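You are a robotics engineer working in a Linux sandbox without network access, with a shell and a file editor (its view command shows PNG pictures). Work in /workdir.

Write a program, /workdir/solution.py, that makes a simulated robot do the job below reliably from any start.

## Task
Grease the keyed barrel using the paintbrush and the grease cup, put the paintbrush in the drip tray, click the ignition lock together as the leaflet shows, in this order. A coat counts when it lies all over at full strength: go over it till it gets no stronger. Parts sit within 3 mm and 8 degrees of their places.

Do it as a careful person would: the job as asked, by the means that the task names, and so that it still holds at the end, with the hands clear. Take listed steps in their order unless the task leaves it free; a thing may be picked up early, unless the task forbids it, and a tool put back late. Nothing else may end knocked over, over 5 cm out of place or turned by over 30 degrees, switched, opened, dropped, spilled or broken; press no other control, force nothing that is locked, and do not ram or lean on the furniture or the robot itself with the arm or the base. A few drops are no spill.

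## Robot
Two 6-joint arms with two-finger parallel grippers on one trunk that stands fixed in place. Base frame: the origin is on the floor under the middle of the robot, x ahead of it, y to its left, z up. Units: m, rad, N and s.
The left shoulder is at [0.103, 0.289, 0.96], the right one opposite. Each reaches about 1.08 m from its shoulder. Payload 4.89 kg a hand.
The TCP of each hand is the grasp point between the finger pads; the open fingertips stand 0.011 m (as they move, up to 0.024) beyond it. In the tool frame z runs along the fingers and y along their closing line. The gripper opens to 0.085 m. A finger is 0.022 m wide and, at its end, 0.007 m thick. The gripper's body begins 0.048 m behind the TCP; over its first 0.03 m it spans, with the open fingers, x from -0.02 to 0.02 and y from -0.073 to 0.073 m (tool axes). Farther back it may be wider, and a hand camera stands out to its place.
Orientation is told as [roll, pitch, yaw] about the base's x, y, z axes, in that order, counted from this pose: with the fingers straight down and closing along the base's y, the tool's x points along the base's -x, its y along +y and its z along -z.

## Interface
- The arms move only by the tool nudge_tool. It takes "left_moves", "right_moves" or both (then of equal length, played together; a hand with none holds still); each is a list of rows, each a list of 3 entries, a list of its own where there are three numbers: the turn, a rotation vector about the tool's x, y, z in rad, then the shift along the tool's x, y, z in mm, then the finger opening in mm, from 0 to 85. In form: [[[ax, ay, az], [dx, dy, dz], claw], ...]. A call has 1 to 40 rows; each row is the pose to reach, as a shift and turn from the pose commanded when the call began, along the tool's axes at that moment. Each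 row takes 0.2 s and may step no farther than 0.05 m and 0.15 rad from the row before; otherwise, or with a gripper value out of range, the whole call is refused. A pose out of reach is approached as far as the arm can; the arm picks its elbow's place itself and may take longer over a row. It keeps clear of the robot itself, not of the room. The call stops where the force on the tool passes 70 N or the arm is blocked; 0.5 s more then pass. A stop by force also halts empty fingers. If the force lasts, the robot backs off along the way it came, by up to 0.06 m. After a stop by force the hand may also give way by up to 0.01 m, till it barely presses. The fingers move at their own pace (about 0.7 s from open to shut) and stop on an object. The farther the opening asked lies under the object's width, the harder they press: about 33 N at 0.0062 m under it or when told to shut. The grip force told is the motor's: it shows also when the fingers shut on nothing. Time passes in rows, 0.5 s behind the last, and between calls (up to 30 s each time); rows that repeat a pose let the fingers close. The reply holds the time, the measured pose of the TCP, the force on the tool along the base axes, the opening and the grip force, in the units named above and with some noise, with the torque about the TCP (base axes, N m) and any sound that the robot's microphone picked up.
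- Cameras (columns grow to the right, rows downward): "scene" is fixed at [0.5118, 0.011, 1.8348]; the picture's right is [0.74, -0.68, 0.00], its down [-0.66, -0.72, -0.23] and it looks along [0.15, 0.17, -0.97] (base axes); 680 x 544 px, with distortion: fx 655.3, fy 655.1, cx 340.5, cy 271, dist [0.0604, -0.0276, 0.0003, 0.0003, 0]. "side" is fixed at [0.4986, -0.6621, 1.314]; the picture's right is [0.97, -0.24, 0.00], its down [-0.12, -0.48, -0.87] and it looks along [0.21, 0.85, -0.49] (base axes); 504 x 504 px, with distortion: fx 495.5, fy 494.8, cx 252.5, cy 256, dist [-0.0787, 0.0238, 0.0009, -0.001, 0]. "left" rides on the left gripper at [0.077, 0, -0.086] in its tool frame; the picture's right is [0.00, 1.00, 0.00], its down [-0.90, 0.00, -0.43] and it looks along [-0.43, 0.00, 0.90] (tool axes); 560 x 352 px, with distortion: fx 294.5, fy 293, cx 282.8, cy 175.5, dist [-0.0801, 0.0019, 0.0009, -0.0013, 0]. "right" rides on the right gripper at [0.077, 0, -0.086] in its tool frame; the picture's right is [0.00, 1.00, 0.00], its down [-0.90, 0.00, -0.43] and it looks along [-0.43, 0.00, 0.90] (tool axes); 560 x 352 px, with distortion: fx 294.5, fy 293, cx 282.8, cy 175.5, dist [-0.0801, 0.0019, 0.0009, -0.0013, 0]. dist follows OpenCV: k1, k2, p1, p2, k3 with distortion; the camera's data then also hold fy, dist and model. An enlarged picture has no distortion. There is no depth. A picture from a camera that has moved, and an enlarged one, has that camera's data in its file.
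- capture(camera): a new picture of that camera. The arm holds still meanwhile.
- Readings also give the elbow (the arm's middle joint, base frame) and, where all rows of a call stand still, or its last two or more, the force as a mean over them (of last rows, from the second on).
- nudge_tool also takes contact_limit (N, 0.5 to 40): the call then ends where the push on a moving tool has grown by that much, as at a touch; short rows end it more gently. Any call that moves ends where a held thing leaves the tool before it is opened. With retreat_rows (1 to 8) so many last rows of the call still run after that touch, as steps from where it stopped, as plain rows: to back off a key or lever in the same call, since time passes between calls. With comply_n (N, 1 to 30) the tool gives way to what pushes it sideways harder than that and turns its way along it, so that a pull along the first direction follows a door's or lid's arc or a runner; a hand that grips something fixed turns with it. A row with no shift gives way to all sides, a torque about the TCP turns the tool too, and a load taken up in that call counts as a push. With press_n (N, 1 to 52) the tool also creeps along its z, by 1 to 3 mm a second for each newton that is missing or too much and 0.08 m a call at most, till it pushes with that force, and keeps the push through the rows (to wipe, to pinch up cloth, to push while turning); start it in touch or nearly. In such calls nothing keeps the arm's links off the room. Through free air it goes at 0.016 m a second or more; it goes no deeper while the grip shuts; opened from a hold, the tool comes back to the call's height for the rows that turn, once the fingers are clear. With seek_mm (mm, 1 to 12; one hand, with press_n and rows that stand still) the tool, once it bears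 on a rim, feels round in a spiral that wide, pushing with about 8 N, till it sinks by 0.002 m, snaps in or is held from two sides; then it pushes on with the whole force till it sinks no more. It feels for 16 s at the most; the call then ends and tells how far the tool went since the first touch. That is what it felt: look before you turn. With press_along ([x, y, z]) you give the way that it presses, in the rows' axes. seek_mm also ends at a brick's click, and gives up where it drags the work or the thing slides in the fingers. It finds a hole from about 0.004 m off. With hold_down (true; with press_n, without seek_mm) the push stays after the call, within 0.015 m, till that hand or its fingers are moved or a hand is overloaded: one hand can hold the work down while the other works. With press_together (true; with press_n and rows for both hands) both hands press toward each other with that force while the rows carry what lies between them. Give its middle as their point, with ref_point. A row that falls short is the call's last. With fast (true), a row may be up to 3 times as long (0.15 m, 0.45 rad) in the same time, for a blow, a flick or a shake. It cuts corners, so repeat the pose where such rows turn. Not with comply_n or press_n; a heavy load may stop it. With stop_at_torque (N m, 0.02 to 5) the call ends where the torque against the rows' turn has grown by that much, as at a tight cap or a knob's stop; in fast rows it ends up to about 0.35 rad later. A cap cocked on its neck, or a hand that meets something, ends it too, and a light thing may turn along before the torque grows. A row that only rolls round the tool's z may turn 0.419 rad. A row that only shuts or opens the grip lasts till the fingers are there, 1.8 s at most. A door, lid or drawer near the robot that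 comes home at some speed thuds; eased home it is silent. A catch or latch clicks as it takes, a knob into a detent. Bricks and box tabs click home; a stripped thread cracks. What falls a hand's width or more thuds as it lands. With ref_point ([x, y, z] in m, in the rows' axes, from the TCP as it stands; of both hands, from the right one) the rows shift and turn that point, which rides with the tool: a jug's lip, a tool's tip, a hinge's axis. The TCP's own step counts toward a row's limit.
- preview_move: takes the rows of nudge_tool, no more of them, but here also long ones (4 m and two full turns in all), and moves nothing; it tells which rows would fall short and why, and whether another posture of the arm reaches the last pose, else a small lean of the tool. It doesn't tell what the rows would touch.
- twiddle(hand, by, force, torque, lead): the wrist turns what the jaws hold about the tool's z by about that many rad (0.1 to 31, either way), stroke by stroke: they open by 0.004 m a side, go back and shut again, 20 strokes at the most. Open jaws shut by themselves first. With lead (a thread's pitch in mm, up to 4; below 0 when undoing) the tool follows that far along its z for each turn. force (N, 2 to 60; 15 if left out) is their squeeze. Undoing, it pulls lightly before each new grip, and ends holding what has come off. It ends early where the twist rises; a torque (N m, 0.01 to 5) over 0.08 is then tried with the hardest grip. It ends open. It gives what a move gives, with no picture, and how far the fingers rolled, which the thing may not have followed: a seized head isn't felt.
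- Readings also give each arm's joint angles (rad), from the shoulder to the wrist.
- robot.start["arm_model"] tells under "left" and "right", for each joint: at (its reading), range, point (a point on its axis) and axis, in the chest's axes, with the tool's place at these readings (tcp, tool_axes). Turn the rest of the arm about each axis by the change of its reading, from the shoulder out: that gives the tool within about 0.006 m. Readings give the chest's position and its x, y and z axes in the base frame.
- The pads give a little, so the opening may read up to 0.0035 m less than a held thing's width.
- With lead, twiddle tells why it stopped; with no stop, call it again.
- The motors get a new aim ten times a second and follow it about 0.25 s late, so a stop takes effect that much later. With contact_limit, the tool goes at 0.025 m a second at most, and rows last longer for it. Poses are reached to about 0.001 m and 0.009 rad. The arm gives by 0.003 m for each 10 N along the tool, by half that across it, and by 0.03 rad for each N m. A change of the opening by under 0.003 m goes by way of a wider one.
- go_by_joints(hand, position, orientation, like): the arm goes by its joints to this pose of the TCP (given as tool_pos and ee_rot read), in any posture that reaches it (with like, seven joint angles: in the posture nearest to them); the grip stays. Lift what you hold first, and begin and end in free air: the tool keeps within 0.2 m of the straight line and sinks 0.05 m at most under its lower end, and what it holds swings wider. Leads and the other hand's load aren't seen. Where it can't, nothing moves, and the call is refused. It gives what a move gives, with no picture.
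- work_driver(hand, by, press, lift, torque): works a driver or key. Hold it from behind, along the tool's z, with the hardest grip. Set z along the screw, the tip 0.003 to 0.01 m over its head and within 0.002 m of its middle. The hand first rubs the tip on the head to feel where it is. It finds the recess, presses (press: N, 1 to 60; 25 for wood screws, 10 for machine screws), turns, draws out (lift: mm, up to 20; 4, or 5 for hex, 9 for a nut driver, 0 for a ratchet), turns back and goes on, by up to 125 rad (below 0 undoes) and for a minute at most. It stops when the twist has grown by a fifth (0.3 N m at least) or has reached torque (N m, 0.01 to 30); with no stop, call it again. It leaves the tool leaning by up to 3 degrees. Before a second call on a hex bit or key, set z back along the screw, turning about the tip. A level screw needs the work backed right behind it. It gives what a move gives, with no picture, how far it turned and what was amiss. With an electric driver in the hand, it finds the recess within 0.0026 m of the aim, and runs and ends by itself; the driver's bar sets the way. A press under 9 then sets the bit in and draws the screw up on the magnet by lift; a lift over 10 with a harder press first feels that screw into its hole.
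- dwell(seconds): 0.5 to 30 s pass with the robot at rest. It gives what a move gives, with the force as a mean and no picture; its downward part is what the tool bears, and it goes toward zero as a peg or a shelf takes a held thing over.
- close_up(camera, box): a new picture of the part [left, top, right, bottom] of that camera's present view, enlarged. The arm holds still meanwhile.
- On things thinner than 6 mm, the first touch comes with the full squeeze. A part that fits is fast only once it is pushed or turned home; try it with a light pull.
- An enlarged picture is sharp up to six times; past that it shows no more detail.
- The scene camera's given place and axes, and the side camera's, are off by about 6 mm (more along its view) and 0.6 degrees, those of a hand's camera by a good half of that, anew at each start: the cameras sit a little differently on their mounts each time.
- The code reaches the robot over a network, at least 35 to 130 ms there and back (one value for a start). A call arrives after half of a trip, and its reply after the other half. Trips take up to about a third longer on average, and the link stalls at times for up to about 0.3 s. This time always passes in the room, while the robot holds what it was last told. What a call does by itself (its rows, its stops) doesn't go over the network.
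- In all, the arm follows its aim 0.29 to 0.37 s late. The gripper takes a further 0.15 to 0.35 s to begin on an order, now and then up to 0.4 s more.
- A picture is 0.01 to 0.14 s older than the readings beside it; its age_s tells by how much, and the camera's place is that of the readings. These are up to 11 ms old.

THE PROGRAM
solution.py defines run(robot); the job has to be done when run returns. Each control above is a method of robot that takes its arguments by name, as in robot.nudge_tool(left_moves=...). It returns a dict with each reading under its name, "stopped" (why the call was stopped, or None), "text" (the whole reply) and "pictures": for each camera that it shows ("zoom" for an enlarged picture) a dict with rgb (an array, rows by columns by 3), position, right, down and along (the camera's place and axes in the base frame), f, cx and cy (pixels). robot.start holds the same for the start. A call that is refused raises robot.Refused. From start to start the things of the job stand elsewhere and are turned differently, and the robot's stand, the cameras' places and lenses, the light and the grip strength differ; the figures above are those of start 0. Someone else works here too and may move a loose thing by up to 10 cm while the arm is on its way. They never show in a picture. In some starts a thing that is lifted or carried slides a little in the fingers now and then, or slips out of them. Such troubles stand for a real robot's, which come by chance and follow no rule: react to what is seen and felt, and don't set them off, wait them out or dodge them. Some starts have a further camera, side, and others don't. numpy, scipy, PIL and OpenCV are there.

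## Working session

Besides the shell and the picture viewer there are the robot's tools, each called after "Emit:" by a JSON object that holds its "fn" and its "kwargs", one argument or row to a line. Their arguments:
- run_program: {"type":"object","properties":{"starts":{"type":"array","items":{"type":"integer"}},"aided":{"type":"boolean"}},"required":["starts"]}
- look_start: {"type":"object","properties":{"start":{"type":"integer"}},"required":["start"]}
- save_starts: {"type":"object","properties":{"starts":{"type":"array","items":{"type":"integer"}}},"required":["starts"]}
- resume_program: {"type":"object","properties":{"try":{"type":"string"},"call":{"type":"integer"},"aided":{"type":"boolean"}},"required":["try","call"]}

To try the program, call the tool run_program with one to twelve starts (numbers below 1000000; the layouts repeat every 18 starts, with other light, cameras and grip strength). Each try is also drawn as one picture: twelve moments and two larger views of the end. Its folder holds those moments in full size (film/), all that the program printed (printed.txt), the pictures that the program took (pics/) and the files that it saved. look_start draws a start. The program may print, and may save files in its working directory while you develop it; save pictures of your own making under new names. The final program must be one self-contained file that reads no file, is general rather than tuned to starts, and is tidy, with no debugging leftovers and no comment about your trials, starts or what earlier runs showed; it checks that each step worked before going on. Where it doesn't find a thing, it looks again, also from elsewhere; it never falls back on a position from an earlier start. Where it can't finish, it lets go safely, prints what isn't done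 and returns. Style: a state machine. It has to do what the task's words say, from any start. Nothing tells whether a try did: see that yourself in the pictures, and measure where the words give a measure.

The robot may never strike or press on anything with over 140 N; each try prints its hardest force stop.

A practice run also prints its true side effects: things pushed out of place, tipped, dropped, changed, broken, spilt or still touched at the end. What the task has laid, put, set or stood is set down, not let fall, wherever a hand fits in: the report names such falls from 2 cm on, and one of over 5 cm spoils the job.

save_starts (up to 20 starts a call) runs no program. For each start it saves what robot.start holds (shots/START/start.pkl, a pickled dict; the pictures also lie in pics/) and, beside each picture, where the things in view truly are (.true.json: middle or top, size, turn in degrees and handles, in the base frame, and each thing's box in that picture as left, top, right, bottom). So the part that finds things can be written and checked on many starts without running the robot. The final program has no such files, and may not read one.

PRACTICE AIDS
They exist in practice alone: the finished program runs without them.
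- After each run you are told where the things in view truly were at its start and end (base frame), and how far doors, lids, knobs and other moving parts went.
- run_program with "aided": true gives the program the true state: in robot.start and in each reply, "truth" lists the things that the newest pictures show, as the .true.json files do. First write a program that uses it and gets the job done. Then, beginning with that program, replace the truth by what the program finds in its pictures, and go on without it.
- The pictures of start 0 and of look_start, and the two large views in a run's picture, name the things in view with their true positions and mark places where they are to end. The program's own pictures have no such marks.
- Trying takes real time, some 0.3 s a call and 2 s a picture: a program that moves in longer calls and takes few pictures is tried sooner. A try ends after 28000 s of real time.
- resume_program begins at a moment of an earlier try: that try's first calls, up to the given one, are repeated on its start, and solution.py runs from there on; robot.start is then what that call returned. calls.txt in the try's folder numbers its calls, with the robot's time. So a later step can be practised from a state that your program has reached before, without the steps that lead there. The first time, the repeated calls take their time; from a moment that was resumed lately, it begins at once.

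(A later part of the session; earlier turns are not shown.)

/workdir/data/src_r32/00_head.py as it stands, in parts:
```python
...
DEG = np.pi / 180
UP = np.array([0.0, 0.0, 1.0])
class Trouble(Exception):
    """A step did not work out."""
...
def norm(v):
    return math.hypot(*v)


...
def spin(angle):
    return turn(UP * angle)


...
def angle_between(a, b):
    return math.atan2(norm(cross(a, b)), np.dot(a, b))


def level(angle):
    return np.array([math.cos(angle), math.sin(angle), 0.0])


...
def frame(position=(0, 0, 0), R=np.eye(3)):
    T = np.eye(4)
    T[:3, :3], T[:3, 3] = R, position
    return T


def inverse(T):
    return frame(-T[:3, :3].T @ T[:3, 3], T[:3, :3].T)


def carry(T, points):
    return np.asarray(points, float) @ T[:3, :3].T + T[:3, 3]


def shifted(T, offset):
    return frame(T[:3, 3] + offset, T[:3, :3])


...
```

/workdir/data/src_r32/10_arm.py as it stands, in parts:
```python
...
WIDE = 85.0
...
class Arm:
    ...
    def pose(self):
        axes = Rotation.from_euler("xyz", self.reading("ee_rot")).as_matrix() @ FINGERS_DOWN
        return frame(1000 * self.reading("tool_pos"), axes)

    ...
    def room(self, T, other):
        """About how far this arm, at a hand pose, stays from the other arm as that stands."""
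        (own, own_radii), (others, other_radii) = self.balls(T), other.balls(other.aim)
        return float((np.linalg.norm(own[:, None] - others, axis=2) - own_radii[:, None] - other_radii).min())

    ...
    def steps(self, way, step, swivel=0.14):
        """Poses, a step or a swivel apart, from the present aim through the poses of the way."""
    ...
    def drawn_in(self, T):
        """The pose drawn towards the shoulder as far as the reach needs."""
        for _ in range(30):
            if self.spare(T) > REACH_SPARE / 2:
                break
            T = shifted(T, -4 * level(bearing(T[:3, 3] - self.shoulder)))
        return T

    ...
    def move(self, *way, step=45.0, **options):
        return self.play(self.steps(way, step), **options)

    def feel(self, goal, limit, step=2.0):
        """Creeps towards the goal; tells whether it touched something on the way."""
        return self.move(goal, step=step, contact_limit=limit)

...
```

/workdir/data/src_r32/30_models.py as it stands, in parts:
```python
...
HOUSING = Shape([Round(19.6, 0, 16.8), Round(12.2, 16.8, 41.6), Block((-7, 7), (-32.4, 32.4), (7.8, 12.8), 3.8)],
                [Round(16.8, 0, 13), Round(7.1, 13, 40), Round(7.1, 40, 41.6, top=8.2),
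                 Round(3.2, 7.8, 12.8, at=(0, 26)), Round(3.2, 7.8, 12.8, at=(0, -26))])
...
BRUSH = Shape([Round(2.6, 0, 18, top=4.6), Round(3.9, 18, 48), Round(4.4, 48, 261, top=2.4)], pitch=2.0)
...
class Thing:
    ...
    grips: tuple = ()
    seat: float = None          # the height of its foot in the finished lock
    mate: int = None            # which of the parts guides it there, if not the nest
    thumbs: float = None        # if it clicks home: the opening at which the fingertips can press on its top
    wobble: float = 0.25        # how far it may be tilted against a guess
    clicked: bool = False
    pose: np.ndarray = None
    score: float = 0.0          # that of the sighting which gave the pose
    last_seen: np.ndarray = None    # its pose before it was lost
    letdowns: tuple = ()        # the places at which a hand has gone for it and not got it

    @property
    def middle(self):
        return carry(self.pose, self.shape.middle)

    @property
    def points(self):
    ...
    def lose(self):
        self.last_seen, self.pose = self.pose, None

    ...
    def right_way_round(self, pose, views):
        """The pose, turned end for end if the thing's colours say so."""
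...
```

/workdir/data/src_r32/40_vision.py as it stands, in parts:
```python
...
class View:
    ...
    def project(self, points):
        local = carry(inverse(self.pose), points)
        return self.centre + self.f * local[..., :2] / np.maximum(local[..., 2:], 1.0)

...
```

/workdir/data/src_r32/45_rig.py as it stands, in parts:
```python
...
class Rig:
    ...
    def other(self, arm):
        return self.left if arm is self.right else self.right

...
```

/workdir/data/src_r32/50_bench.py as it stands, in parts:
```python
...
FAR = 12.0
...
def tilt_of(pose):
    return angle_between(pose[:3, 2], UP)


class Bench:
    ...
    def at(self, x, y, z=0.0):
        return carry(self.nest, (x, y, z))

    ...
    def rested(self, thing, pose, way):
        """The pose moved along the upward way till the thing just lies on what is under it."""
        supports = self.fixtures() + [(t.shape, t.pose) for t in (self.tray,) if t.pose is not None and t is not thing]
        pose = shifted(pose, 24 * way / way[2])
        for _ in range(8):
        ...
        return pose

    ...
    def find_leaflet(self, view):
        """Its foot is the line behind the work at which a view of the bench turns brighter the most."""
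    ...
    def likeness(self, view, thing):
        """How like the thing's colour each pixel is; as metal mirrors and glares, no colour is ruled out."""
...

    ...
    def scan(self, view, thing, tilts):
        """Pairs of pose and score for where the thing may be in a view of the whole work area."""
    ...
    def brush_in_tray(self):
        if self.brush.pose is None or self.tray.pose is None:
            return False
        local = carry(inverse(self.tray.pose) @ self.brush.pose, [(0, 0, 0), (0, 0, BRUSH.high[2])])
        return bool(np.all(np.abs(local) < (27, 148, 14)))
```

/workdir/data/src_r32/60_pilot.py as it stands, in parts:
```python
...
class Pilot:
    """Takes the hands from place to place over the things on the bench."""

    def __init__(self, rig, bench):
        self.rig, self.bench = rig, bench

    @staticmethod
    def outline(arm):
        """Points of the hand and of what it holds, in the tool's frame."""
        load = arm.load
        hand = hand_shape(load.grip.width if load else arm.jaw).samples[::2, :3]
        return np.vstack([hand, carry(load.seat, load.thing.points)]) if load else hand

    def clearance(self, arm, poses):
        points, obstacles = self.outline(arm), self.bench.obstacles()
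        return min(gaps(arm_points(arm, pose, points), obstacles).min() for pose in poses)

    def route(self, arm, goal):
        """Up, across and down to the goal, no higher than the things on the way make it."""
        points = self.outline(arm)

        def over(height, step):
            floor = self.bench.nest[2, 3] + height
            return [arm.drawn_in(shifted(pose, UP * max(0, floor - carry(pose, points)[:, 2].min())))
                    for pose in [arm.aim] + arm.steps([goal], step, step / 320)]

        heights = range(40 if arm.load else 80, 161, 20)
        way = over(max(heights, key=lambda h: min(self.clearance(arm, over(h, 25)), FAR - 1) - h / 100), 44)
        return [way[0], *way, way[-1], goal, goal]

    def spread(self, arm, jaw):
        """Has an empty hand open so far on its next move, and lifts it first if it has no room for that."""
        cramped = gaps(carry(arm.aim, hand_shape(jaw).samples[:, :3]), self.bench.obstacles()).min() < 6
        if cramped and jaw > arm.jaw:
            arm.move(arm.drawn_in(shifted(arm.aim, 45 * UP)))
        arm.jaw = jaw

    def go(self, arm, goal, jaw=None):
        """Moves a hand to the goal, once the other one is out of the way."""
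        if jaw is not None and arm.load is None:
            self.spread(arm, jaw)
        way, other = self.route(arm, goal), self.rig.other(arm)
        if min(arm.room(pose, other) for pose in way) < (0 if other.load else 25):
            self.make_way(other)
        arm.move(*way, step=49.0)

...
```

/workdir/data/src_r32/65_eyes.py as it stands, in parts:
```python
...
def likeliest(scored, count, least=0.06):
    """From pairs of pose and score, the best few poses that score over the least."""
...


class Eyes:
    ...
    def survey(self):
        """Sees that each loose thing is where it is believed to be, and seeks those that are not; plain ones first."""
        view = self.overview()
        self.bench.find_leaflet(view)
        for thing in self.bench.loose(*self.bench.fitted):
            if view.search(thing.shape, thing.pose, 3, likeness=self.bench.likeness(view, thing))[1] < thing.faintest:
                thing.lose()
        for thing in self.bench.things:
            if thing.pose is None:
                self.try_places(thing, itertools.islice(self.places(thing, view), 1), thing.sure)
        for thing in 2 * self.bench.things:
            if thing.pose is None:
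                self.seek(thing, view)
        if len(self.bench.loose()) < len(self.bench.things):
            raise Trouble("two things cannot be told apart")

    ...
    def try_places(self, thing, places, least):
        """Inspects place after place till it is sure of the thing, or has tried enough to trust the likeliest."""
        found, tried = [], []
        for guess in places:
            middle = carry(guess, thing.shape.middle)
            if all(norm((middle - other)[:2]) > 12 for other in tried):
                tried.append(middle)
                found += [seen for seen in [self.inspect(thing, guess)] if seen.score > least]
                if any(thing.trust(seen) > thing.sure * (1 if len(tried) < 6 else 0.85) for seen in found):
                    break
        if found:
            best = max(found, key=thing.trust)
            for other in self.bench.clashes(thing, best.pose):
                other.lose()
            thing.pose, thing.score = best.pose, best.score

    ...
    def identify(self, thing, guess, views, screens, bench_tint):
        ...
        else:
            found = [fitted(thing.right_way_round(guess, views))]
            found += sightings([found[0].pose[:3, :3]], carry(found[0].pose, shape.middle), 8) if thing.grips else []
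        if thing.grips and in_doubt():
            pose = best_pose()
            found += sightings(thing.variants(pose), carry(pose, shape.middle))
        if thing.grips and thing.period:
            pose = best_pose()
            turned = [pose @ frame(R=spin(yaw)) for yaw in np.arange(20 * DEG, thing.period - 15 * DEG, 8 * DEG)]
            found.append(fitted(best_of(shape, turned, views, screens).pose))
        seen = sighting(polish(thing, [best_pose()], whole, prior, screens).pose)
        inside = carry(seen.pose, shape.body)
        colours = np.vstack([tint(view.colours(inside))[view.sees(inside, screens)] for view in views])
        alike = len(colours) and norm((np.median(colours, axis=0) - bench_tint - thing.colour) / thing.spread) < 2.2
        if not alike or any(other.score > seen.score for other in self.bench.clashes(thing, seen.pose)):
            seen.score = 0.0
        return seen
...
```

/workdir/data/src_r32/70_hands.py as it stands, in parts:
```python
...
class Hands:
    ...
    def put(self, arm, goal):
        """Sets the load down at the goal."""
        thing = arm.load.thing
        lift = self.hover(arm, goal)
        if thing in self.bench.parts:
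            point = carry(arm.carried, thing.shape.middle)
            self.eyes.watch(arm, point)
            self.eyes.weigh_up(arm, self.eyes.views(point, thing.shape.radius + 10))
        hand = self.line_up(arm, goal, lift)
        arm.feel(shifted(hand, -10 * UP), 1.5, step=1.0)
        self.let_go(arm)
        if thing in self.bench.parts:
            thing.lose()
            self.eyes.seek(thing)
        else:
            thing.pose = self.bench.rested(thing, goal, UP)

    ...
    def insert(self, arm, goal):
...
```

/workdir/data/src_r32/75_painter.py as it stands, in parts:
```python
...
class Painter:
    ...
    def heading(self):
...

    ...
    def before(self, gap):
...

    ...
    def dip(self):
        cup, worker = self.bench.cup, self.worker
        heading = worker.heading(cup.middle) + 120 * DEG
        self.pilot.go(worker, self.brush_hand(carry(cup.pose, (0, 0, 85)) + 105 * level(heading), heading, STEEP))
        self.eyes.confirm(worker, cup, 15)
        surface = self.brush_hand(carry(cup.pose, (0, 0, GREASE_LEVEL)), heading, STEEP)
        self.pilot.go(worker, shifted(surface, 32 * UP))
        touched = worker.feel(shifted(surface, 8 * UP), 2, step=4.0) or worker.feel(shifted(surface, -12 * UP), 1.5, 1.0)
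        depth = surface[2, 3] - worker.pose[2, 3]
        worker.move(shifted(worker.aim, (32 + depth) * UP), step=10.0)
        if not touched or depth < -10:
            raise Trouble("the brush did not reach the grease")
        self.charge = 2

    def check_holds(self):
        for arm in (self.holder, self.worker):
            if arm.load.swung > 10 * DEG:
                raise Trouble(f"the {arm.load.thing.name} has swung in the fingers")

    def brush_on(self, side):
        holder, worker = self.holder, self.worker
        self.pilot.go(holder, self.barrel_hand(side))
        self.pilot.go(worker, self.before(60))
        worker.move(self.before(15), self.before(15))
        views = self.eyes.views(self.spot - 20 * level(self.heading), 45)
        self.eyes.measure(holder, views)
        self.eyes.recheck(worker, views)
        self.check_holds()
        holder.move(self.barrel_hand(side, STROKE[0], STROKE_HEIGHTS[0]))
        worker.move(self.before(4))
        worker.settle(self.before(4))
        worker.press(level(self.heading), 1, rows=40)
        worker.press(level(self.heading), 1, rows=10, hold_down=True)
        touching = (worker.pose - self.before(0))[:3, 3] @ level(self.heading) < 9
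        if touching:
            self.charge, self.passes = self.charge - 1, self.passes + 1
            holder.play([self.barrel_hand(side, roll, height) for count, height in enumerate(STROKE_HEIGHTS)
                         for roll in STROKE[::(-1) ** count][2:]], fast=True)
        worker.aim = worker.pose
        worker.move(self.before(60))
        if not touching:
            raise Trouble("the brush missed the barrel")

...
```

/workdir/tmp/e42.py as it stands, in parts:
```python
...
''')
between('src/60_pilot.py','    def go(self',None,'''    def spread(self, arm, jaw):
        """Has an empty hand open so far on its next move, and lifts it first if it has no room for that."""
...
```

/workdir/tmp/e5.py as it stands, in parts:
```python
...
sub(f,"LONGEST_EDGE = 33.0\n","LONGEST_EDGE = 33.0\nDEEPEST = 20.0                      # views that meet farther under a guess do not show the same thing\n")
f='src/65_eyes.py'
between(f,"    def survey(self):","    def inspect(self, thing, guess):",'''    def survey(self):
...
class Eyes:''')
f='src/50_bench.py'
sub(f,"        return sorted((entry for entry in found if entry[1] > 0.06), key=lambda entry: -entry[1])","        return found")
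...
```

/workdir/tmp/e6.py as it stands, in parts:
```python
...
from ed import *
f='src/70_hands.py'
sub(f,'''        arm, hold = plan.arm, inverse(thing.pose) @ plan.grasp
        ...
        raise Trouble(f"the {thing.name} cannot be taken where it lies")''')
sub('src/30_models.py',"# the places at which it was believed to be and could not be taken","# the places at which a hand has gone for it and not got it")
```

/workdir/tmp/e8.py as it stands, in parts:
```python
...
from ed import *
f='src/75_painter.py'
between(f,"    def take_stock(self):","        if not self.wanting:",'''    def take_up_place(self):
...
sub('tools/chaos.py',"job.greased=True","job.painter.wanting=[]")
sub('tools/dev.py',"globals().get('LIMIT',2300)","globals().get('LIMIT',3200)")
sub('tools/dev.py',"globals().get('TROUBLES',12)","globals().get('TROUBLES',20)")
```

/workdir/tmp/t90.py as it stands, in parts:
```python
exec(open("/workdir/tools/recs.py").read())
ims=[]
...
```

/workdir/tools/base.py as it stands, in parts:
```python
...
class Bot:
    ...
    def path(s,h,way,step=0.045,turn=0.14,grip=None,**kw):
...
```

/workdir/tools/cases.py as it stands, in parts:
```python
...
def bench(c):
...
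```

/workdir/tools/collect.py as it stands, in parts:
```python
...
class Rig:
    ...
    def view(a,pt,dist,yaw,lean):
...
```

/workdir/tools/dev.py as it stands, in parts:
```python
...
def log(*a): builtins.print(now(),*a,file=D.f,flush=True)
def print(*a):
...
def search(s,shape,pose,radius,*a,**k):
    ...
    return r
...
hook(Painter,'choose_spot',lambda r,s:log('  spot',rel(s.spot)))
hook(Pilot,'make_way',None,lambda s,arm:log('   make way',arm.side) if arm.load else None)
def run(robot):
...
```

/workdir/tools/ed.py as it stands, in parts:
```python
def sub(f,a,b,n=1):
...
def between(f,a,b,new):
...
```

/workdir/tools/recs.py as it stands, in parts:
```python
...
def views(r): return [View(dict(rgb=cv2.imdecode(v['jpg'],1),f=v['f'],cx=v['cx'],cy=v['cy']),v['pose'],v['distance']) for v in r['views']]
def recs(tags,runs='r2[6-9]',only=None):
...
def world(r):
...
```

```bash
cd /workdir; cat > tmp/e40.py <<'E'
import sys; sys.path.insert(0,'/workdir/tools')
from ed import *
f='src/60_pilot.py'
between(f,"    def route(","    def spread(",'''    def route(self, arm, goal):
        """Up, across and down to the goal, and nowhere higher than the things on the way make it."""
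        points = self.outline(arm)

        def raised(pose, height):
            return arm.drawn_in(shifted(pose, UP * max(0, self.bench.nest[2, 3] + height - self.lowest(pose, points))))

        def height_at(pose):
            merits = {}
            for height in range(40 if arm.load else 80, 161, 10):
                clear = self.clearance(arm, [raised(pose, height)])
                merits[height] = min(clear, FAR - 1) - height / 100
                if clear > FAR - 1:
                    break
            return max(merits, key=merits.get)

        poses = [arm.aim] + arm.steps([goal], 22, 0.069)
        heights = [height_at(pose) for pose in poses]
        way = [raised(pose, max(heights[max(0, k - 3):k + 4])) for k, pose in enumerate(poses)]
        return [way[0], *way[:-1:2], way[-1], way[-1], goal, goal]

''')
sub(f,'''    def clearance(self''','''    @staticmethod
    def lowest(pose, points):
        return carry(pose, points)[:, 2].min()

    def clearance(self''')
between(f,"        if min(arm.room(pose, other)",None,'''        for aside in (260, 400):
            if min(arm.room(pose, other) for pose in way) < (0 if other.load else 25):
                self.make_way(other, aside)
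        arm.move(*way, step=49.0)

    def make_way(self, arm, aside=260):
        """Takes an empty hand to its rest, and a loaded one this far to its own side of the bench."""
        if arm.load:
            here, there = carry(arm.carried, arm.load.thing.shape.middle), self.bench.at(-110, aside * arm.outward, 75)
            swung = spin(arm.heading(there) - arm.heading(here))
            goal = frame(there + swung @ (arm.aim[:3, 3] - here), swung @ arm.aim[:3, :3])
            goal = arm.drawn_in(shifted(goal, UP * (there[2] - self.lowest(goal, self.outline(arm)))))
        else:
            self.spread(arm, WIDE)
            goal = arm.rest
        if norm(arm.aim[:3, 3] - goal[:3, 3]) > 10:
            arm.move(*self.route(arm, goal), step=49.0)
''')
sub('tools/dev.py',"lambda s,arm:log('   make way',arm.side)","lambda s,arm,*a:log('   make way',arm.side,a)")
f='src/65_eyes.py'
sub(f,"np.arange(20 * DEG, thing.period - 15 * DEG, 8 * DEG)","np.arange(15 * DEG, thing.period - 12 * DEG, 3 * DEG)")
sub(f,'''            if view.search(thing.shape, thing.pose, 3, likeness=self.bench.likeness(view, thing))[1] < thing.faintest:
                thing.lose()''','''            score = view.search(thing.shape, thing.pose, 3, likeness=self.bench.likeness(view, thing))[1]
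            if thing.presumed or score < thing.faintest:
                thing.lose()''')
sub(f,"thing.pose, thing.score = best.pose, best.score","thing.pose, thing.score, thing.presumed = best.pose, best.score, False")
sub('src/30_models.py',"    last_seen: np.ndarray = None","    presumed: bool = False      # it was put there and has not been looked at since\n    last_seen: np.ndarray = None")
sub('src/70_hands.py',"thing.pose = self.bench.rested(thing, goal, UP)","thing.pose, thing.presumed = self.bench.rested(thing, goal, UP), True")
sub('src/50_bench.py',"(27, 148, 14)","(30, 151, 14)")
f='src/75_painter.py'
between(f,'''        touched = worker.feel(shifted(surface, 8''','''    def check_holds''','''        touched = worker.feel(shifted(surface, 8 * UP), 2, step=4.0) or worker.feel(shifted(surface, -22 * UP), 1.5, 1.0)
        depth = surface[2, 3] - worker.pose[2, 3]
        worker.move(shifted(worker.aim, (32 + depth) * UP), step=10.0)
        if not touched or depth < -10:
            raise Trouble("the brush did not reach the grease")
        self.allow_for_slide(depth + 1.5)
        self.charge = 2

    def allow_for_slide(self, late):
        """A touch that comes this much late shows that the brush has slid back in the fingers."""
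        load = self.worker.load
        if late > 5:
            load.seat, load.as_grasped = (seat @ frame(late * UP) for seat in (load.seat, load.as_grasped))

''')
sub(f,'''        touching = (worker.pose - self.before(0))[:3, 3] @ level(self.heading) < 9
''','''        late = (worker.pose - self.before(0))[:3, 3] @ level(self.heading)
        touching = late < 9
''')
E
python3 tmp/e40.py && sed -n '/def brush_on/,/def strength/p' src/75_painter.py; grep -h -E "press 1" data/r32/log78.txt | head -8; grep -E "feel right" data/r32/log78.txt | head -20 | cut -c1-150
```

```text
    def brush_on(self, side):
        holder, worker = self.holder, self.worker
        self.pilot.go(holder, self.barrel_hand(side))
        self.pilot.go(worker, self.before(60))
        worker.move(self.before(15), self.before(15))
        views = self.eyes.views(self.spot - 20 * level(self.heading), 45)
        self.eyes.measure(holder, views)
        self.eyes.recheck(worker, views)
        self.check_holds()
        holder.move(self.barrel_hand(side, STROKE[0], STROKE_HEIGHTS[0]))
        worker.move(self.before(4))
        worker.settle(self.before(4))
        worker.press(level(self.heading), 1, rows=40)
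        worker.press(level(self.heading), 1, rows=10, hold_down=True)
        late = (worker.pose - self.before(0))[:3, 3] @ level(self.heading)
        touching = late < 9
        if touching:
            self.charge, self.passes = self.charge - 1, self.passes + 1
            holder.play([self.barrel_hand(side, roll, height) for count, height in enumerate(STROKE_HEIGHTS)
                         for roll in STROKE[::(-1) ** count][2:]], fast=True)
        worker.aim = worker.pose
        worker.move(self.before(60))
        if not touching:
            raise Trouble("the brush missed the barrel")

    def strength(self, side):
 372.6 #144     press 1 {'rows': 40} [-121.2  254.7   62.3] t90 y-38 F[-0.5 -0.4 -0.5]
 375.3 #145     press 1 {'rows': 10, 'hold_down': True} [-120.9  255.6   62.3] t90 y-38 F[ 0.3 -1.   0.1]
 493.1 #205     press 1 {'rows': 40} [-121.5  253.9   61.7] t90 y-38 F[ 0.1 -0.3  0.1]
 495.9 #206     press 1 {'rows': 10, 'hold_down': True} [-119.7  255.7   61.7] t90 y-38 F[ 0.1 -1.8 -1.1]
 614.4 #264     press 1 {'rows': 40} [-121.   253.2   60.7] t90 y-38 F[ 0.2 -0.2 -0.6]
 617.1 #265     press 1 {'rows': 10, 'hold_down': True} [-119.1  256.    60.7] t90 y-38 F[-0.2  0.4 -0.3]
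 737.8 #324     press 1 {'rows': 40} [-121.9  254.    62. ] t90 y-38 F[0.  0.2 0. ]
 740.5 #325     press 1 {'rows': 10, 'hold_down': True} [-120.   255.9   61.8] t90 y-38 F[-0.5 -0.6  0.2]
 255.2 #82      feel right free [ -33.3 -176.    45.8] t18 y40 F[ 0.3 -0.2 -0.4] left [ 0.1  0.6 -0.2]
 257.6 #83      feel right touched [ -32.8 -174.6   39.1] t18 y40 F[0.6 0.4 0.4] left [ -0.4  -0.8 -13.5]
 293.2 #102     feel right touched [-124.9   42.    42.4] t90 y-0 F[0.  0.5 0.3] left [ 0.1  0.2 -1.4]
 298.8 #106     feel right touched [-124.9   42.8   31.7] t90 y0 F[ 0.3  0.  -0.3] left [ -0.1  -0.6 -16.7]
 383.8 #150     feel right free [-125.9   42.    40. ] t90 y-0 F[ 0.3  0.1 -0.1] left [1.3 0.2 0.9]
 390.0 #153     feel right touched [-124.5   42.2   25.3] t90 y-0 F[0.1 0.5 0.4] left [ -0.3  -0.  -10.4]
 504.5 #211     feel right free [-125.    42.3   41.8] t90 y0 F[0.2 0.1 0.5] left [-0.5 -0.2 -0.9]
 510.5 #214     feel right touched [-124.7   42.6   25.6] t90 y-0 F[0.  0.2 0.6] left [ -0.1  -0.4 -10.5]
 625.5 #270     feel right free [-123.3   41.9   40.9] t90 y0 F[ 0.7 -1.  -0.1] left [-2.   0.2  0. ]
 631.3 #273     feel right touched [-124.4   42.2   26.2] t90 y-0 F[-0.1  0.4  0.2] left [ -0.3   0.  -11.1]
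 749.1 #330     feel right free [-123.1   42.8   40.3] t90 y-0 F[-0.1  0.1  0.2] left [-1.8 -0.6  0.4]
 756.2 #334     feel right touched [-124.6   42.2   25.5] t90 y-0 F[ 0.  -1.5 -0.6] left [ -0.5  -0.  -10.5]
 870.4 #390     feel right free [-124.6   42.7   41.7] t90 y-0 F[ 0.5  0.  -0.4] left [-0.4 -0.5 -1. ]
 876.5 #393     feel right touched [-124.9   42.    25.6] t90 y-0 F[0.  0.2 0.9] left [ -0.1   0.2 -10.7]
 990.4 #449     feel right free [-124.3   42.9   40.5] t90 y-0 F[-0.3 -0.3  1.2] left [-0.2 -0.7  0.7]
 996.3 #452     feel right touched [-125.5   41.6   26.4] t90 y0 F[-0.7  0.3  0.8] left [  0.1   0.6 -11. ]
1106.3 #507     feel right free [-124.4   42.6   40.9] t90 y0 F[ 0.2 -0.5  0. ] left [-0.9 -0.4 -0.2]
1111.8 #509     feel right touched [-125.5   42.5   25.2] t90 y0 F[ 0.3  0.3 -0.2] left [  0.2  -0.3 -10.5]
1227.4 #565     feel right free [-124.1   41.9   40.7] t90 y-0 F[0.  0.  0.6] left [-0.5  0.3 -0. ]
1232.6 #567     feel right touched [-124.6   41.3   25.3] t90 y-0 F[-1.5  0.4  0.5] left [ -0.2   0.9 -10.2]
```

```bash
cd /workdir; cat > tmp/e41.py <<'E'
import sys; sys.path.insert(0,'/workdir/tools')
from ed import *
f='src/75_painter.py'
sub(f,'''        late = (worker.pose - self.before(0))[:3, 3] @ level(self.heading)
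        touching = late < 9
''','''        touching = (worker.pose - self.before(0))[:3, 3] @ level(self.heading) < 9
''')
sub(f,'''        if not touching:
            raise''','''        if not touching:
            self.charge = 0
            raise''')
sub(f,'''A touch that comes this much late shows that the brush has slid back in the fingers."""''','''A touch that comes this much late, or early, shows that the brush has slid along in the fingers."""''')
sub(f,"if late > 5:","if abs(late) > 5:")
E
python3 tmp/e41.py; tools/build.sh tools/dev.py
cat > tmp/t91.py <<'E'
exec(open("/workdir/tools/recs.py").read())
# brush re-found from scratch in the overviews: compare with believed pose
for f in sorted(glob.glob('data/r3[12]/rec*.pkl')):
    R=[r for r in pickle.load(open(f,'rb')) if r['tag']=='over' and r['known']['paintbrush'] is not None]
    for r in R[-1:]:
        b,E,_=world(r); v=views(r)[0]; th=b.brush; p0=th.pose; th.pose=None; b.find_leaflet(v)
        L=likeliest(b.scan(v,th,th.usual),3,0.25); out=[]
        for p in L:
            p=th.right_way_round(p,[v]); out.append(f"{(carry(inverse(p0),carry(p,BRUSH.middle))-BRUSH.middle)} a{angle_between(p[:3,2],p0[:3,2])/DEG:.0f}")
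        print(f[5:],r['n'],carry(inverse(b.tray.pose)@p0,BRUSH.middle),out,flush=True)
E
OMP_NUM_THREADS=1 python3 tmp/t91.py
```

```text
r31/rec54.pkl 422 [-0.  -0.   8.6] ['[-2.1  0.1  0.7] a0', '[-2.  -0.2  0.5] a1']
r31/rec56.pkl 379 [ 0.  -0.   8.6] ['[ 0.6 -0.2  0.5] a0', '[0.3 0.1 0.4] a1']
r31/rec57.pkl 874 [-231.3    0.2   27. ] ['[ 0.7 -0.   0.9] a0', '[ 1.1 -0.6 16.3] a179', '[1.1 5.6 1.7] a2']
r31/rec59.pkl 595 [-0.  -0.   8.6] ['[-3.9  0.2  0.3] a0', '[-7.1  6.5 15.4] a179']
r31/rec62.pkl 420 [ 0.  -0.   8.6] ['[ 0.5 -0.1 -1.4] a0', '[ 0.4 -0.  -2.8] a1']
r31/rec63.pkl 894 [-0.  -0.   8.6] ['[  2.5   1.2 -12.6] a0', '[2.6 1.6 4.8] a179', '[  3.9  10.2 -20.3] a4']
r31/rec64.pkl 576 [14.2  0.9  6.2] ['[-3.   2.4  1.5] a1', '[-3.   2.6 25.4] a179', '[-1.7  2.6  6. ] a1']
r31/rec65.pkl 459 [-0.   0.   8.6] ['[-1.5 -0.2  0.3] a0', '[-4.3  7.9 18.7] a180', '[-3.7 -0.1 -3.9] a4']
r31/rec66.pkl 647 [ 0.  -0.   8.5] ['[ 0.3  0.  -0.4] a1', '[ 0.3 -0.1 -0.7] a1', '[ 4.4  4.8 27.6] a175']
r31/rec68.pkl 955 [ 0.  -0.   8.5] ['[ 4.6  2.5 13.8] a180', '[ 6.5 -1.8 -3.2] a0', '[10.7  5.9 15.9] a173']
r31/rec69.pkl 463 [ 0.  -0.   8.6] ['[-1.2 -0.2  1.8] a0', '[-1.4 -0.   1.8] a0', '[-4.4  8.6 19.6] a180']
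r31/rec70.pkl 461 [-0.   0.   8.6] ['[ 3. -0. -2.] a0', '[-0.2  7.8 15.7] a179', '[ 0.   2.8 29.2] a176']
r32/rec73.pkl 434 [-0.  -0.   8.5] ['[-2.1  0.6  0.6] a2', '[-2.2  0.6 -2.8] a2']
r32/rec75.pkl 459 [-0.  -0.   8.6] ['[-3.1  0.1  1.6] a0', '[-2.8 -0.2  0.8] a1']
r32/rec76.pkl 572 [-0.  -0.   8.6] ['[-0.1 -0.1 -1.2] a0', '[-3.9  7.6 16.9] a179']
r32/rec77.pkl 484 [ 0.  -0.   8.6] ['[-3.5 -0.1  0.2] a0', '[-6.1  7.9 18.2] a179', '[-4.4  3.8 28.1] a179']
r32/rec78.pkl 1241 [219.9  33.2  26.8] ['[ 0.4 -0.5 16.1] a0', '[ 0.1 -0.7 34.4] a179', '[-0.   5.3 37.4] a177']
r32/rec79.pkl 651 [0.  0.  8.6] ['[-2.   0.1 -0. ] a0', '[-1.8 -0.1 -0.7] a1']
r32/rec81.pkl 1119 [0.  0.  8.6] ['[-2.2  0.1 -0.2] a0', '[-2.2 -0.1 -1.5] a1']
r32/rec82.pkl 765 [  5.3 -18.    5.4] ['[-5.1 10.9 -0.5] a1', '[-6.3 13.2 16.8] a179', '[ -0.5  11.1 -25.4] a4']
r32/rec83.pkl 450 [-0.  -0.   8.6] ['[1.1 0.2 0.3] a0', '[ 1.4 -0.3 -2.1] a0']
r32/rec84.pkl 448 [-0.   0.   8.5] ['[ 3.6 -1.2  2.5] a1', '[ 3.4  3.1 24.6] a178', '[ 3.2  2.7 24.7] a180']
r32/rec85.pkl 489 [0.  0.  8.5] ['[-0.   0.  -0.7] a0', '[-1.   7.5 16.2] a180', '[  2.7  -0.7 -12.2] a2']
r32/rec89.pkl 1341 [-227.    -2.2   27.3] ['[ 0.6 -0.5 11.5] a0', '[ 0.6 -0.6 29.1] a180', '[3.5 7.3 1.7] a3']
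```

```bash
cd /workdir; grep -H "inspect paintbrush" data/r3*/log*.txt | grep -v "\[-12[45]\.. *4[0-9]" | cut -c6-150 | head -40
```

```text
r30/log1.txt:  86.9 #37     inspect paintbrush [-124.3   52.3   24.8] t90 y-0 s0.79 raw0.79 guess[-123.8  -79.9   25. ] | err[ 0.1 -1.1 -0.8] Tt0
r30/log10.txt:  88.6 #37     inspect paintbrush [-124.5   52.9   25.6] t90 y-0 s0.78 raw0.78 guess[-124.  -80.   25.] | err[ 0.2 -0.7  0.8] Tt0 T
r30/log10.txt: 232.1 #86     inspect paintbrush [-98.1  47.9   3.9] t91 y5 s0.80 raw0.80 guess[-87.5 -84.2   4.5] | err[ 0.4 -0.3 -0.3] Tt47 Ty94
r30/log10.txt: 261.6 #99     inspect paintbrush [-97.8  48.1   4. ] t91 y5 s0.80 raw0.80 guess[-87.5 -84.2   4.5] | err[ 0.7 -0.1 -0.6] Tt47 Ty94
r30/log10.txt: 291.7 #112    inspect paintbrush [-97.8  47.9   3.8] t91 y5 s0.80 raw0.80 guess[-87.5 -84.2   4.5] | err[ 0.6 -0.3 -0.4] Tt47 Ty94
r30/log10.txt: 320.1 #125    inspect paintbrush [-97.4  48.    3.9] t91 y4 s0.80 raw0.80 guess[-87.5 -84.2   4.5] | err[ 0.5 -0.3  0.1] Tt47 Ty94
r30/log10.txt: 347.7 #138    inspect paintbrush [-97.9  48.    3.8] t91 y5 s0.80 raw0.80 guess[-87.5 -84.2   4.5] | err[ 0.4 -0.3 -0.5] Tt47 Ty94
r30/log10.txt: 377.7 #151    inspect paintbrush [-97.5  47.9   3.9] t90 y4 s0.79 raw0.79 guess[-87.5 -84.2   4.5] | err[ 0.4 -0.4  0.2] Tt47 Ty94
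r30/log10.txt: 407.9 #164    inspect paintbrush [-97.9  47.8   4.1] t91 y5 s0.80 raw0.80 guess[-87.5 -84.2   4.5] | err[ 0.5 -0.4 -0.3] Tt47 Ty94
r30/log10.txt: 438.1 #177    inspect paintbrush [-98.   47.8   3.8] t91 y5 s0.80 raw0.80 guess[-87.5 -84.2   4.5] | err[ 0.5 -0.4 -0.5] Tt47 Ty94
r30/log10.txt: 468.4 #190    inspect paintbrush [-98.1  48.    3.9] t91 y5 s0.79 raw0.79 guess[-87.5 -84.2   4.5] | err[ 0.4 -0.3 -0.3] Tt47 Ty94
r30/log10.txt: 497.2 #203    inspect paintbrush [-97.9  48.    4. ] t91 y5 s0.80 raw0.80 guess[-87.5 -84.2   4.5] | err[ 0.5 -0.2 -0.4] Tt47 Ty94
r30/log10.txt: 527.6 #216    inspect paintbrush [-97.7  47.7   3.7] t91 y5 s0.80 raw0.80 guess[-87.5 -84.2   4.5] | err[ 0.6 -0.5 -0.4] Tt47 Ty94
r30/log10.txt: 557.2 #229    inspect paintbrush [-97.7  48.    3.7] t91 y5 s0.79 raw0.79 guess[-87.5 -84.3   4.5] | err[ 0.6 -0.3 -0.4] Tt47 Ty94
r30/log10.txt: 586.9 #242    inspect paintbrush [-97.4  47.9   3.9] t91 y4 s0.80 raw0.80 guess[-87.5 -84.2   4.5] | err[ 0.6 -0.4 -0.1] Tt47 Ty94
r30/log10.txt: 615.6 #255    inspect paintbrush [-98.1  47.9   3.9] t91 y5 s0.80 raw0.80 guess[-87.5 -84.2   4.5] | err[ 0.4 -0.3 -0.5] Tt47 Ty94
r30/log10.txt: 647.1 #268    inspect paintbrush [-97.4  47.9   3.9] t91 y4 s0.80 raw0.80 guess[-87.5 -84.2   4.5] | err[ 0.6 -0.4 -0. ] Tt47 Ty94
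r30/log10.txt: 676.9 #281    inspect paintbrush [-97.8  47.9   3.9] t91 y5 s0.81 raw0.81 guess[-87.5 -84.2   4.5] | err[ 0.6 -0.3 -0.7] Tt47 Ty94
r30/log10.txt: 705.0 #294    inspect paintbrush [-97.8  48.    3.7] t91 y5 s0.80 raw0.80 guess[-87.5 -84.1   4.5] | err[ 0.5 -0.2 -0.6] Tt47 Ty94
r30/log10.txt: 734.6 #307    inspect paintbrush [-97.6  47.8   3.9] t91 y4 s0.80 raw0.80 guess[-87.5 -84.2   4.5] | err[ 0.4 -0.5 -0.3] Tt47 Ty94
r30/log10.txt: 765.4 #320    inspect paintbrush [-98.  48.   4.] t91 y5 s0.78 raw0.80 guess[-87.5 -84.2   4.5] | err[ 0.5 -0.2 -1. ] Tt47 Ty94.0
r30/log10.txt: 794.2 #333    inspect paintbrush [-97.5  47.8   3.7] t91 y5 s0.80 raw0.80 guess[-87.5 -84.2   4.5] | err[ 0.7 -0.5 -0.6] Tt47 Ty94
r30/log12.txt:  92.4 #38     inspect paintbrush [-124.6   53.8   24.8] t89 y-0 s0.79 raw0.79 guess[-124.2  -79.2   25. ] | err[-0.4  0.2  0.5] Tt
r30/log13.txt:  85.1 #37     inspect paintbrush [-125.    53.    25.5] t90 y-0 s0.77 raw0.77 guess[-124.3  -79.1   25.1] | err[-0.3 -0.4  1.8] Tt
r30/log13.txt: 225.5 #88     inspect paintbrush [ 0.  73.2 22.3] t89 y5 s0.69 raw0.69 guess[ 10.6 -58.5  22.5] | err[  5.9  -1.8 -13.2] Tt12 Ty90
r30/log13.txt: 258.7 #103    inspect paintbrush [ 0.5 73.  22.2] t88 y4 s0.67 raw0.69 guess[ 10.6 -58.5  22.5] | err[  5.5  -2.  -11.9] Tt12 Ty90
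r30/log17.txt:  91.2 #38     inspect paintbrush [-125.    54.4   24.9] t90 y-0 s0.80 raw0.80 guess[-124.7  -78.8   25. ] | err[-0.5  0.7  0.7] Tt
r30/log2.txt:  87.6 #37     inspect paintbrush [-125.3   52.8   25.8] t89 y0 s0.77 raw0.77 guess[-124.4  -79.9   25. ] | err[-0.3 -0.8  2.6] Tt0 
r30/log2.txt: 226.6 #82     inspect paintbrush [-192.6   55.7    4.3] t90 y-4 s0.81 raw0.81 guess[-199.4  -77.7    4.6] | err[-0.9 -0.6  1. ] Tt1
r30/log3.txt:  92.3 #38     inspect paintbrush [-124.6   52.6   24.6] t90 y-0 s0.79 raw0.79 guess[-124.5  -78.    25.1] | err[-0.  -1.   0.8] Tt0
r30/log3.txt: 256.2 #92     inspect paintbrush [29.3 42.9 14.6] t89 y5 s0.79 raw0.79 guess[ 36.3 -88.4  22. ] | err[ 0.1 -0.3  2.6] Tt0 Ty95.0
r30/log4.txt:  88.4 #37     inspect paintbrush [-125.2   53.1   25.3] t90 y0 s0.78 raw0.78 guess[-124.2  -78.8   25.1] | err[ 0.2 -0.5  0.3] Tt0 
r30/log4.txt: 443.1 #196    inspect paintbrush [117.1  40.1   6.7] t91 y-5 s0.78 raw0.78 guess[103.6 -91.5   6.8] | err[ 0.7 -0.  -1.1] Tt47 Ty85
r30/log51.txt:  88.0 #38     inspect paintbrush [-123.8   53.8   25. ] t90 y-0 s0.79 raw0.79 guess[-124.5  -78.7   25. ] | err[0.1 0.3 1.3] Tt0 T
r30/log51.txt: 243.5 #91     inspect paintbrush [139.  -55.2  16.3] t91 y-85 s0.79 raw0.79 guess[  8.5 -66.7  14.3] | err[-1.  -0.9 -0.3] Tt6 Ty5
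r30/log6.txt:  87.0 #37     inspect paintbrush [-124.7   52.4   25.2] t90 y-0 s0.79 raw0.79 guess[-124.6  -79.7   25. ] | err[ 0.2 -1.  -0.1] Tt0
r30/log7.txt:  86.3 #37     inspect paintbrush [-124.5   53.5   25.7] t90 y-0 s0.78 raw0.78 guess[-124.4  -79.1   25. ] | err[ 0.1 -0.2 -0.3] Tt0
r30/log9.txt:  85.5 #37     inspect paintbrush [-125.2   52.8   25.8] t90 y0 s0.78 raw0.78 guess[-124.1  -79.8   25.1] | err[-0.1 -0.7  0.6] Tt0 
r31/log54.txt:  88.4 #38     inspect paintbrush [-123.8   53.    22. ] t89 y-0 s0.79 raw0.79 guess[-124.5  -78.8   25. ] 
r31/log56.txt:  85.9 #37     inspect paintbrush [-123.9   53.    25. ] t90 y-0 s0.79 raw0.79 guess[-124.8  -78.4   25. ] 
```

```bash
cd /workdir; cat > tmp/t92.py <<'E'
exec(open("/workdir/tools/recs.py").read())
H=pickle.load(open('data/hard.pkl','rb')); print(H[0].keys())
ims=[]
for c in H[::3]:
    r=c['r']; vs=views(r); p=c.get('true') if 'true' in c else c['pose']; print(c['name'],r['n'],tilt_of(p)/DEG)
    row=[]
    for v in vs:
        u=v.project(carry(p,HOUSING.middle)).astype(int); im=cv2.copyMakeBorder(v.rgb.astype(np.uint8),150,150,150,150,0)[u[1]+20:u[1]+280,u[0]+20:u[0]+280]
        row.append(cv2.resize(im,(480,480),interpolation=cv2.INTER_CUBIC)[...,::-1])
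    ims.append(np.hstack(row))
cv2.imwrite('tmp/o.jpg',np.vstack([np.hstack(ims[i:i+2]) for i in (0,2,4)]))
E
OMP_NUM_THREADS=1 python3 tmp/t92.py
```

```text
dict_keys(['name', 'r', 'true'])
r30/12 260 90.176307267095
r30/17 237 118.54750258210746
r30/4 330 116.59146909240673
r32/82 406 130.53415097866505
r32/82 535 128.14901464062655
r32/82 659 106.22306349101251
```

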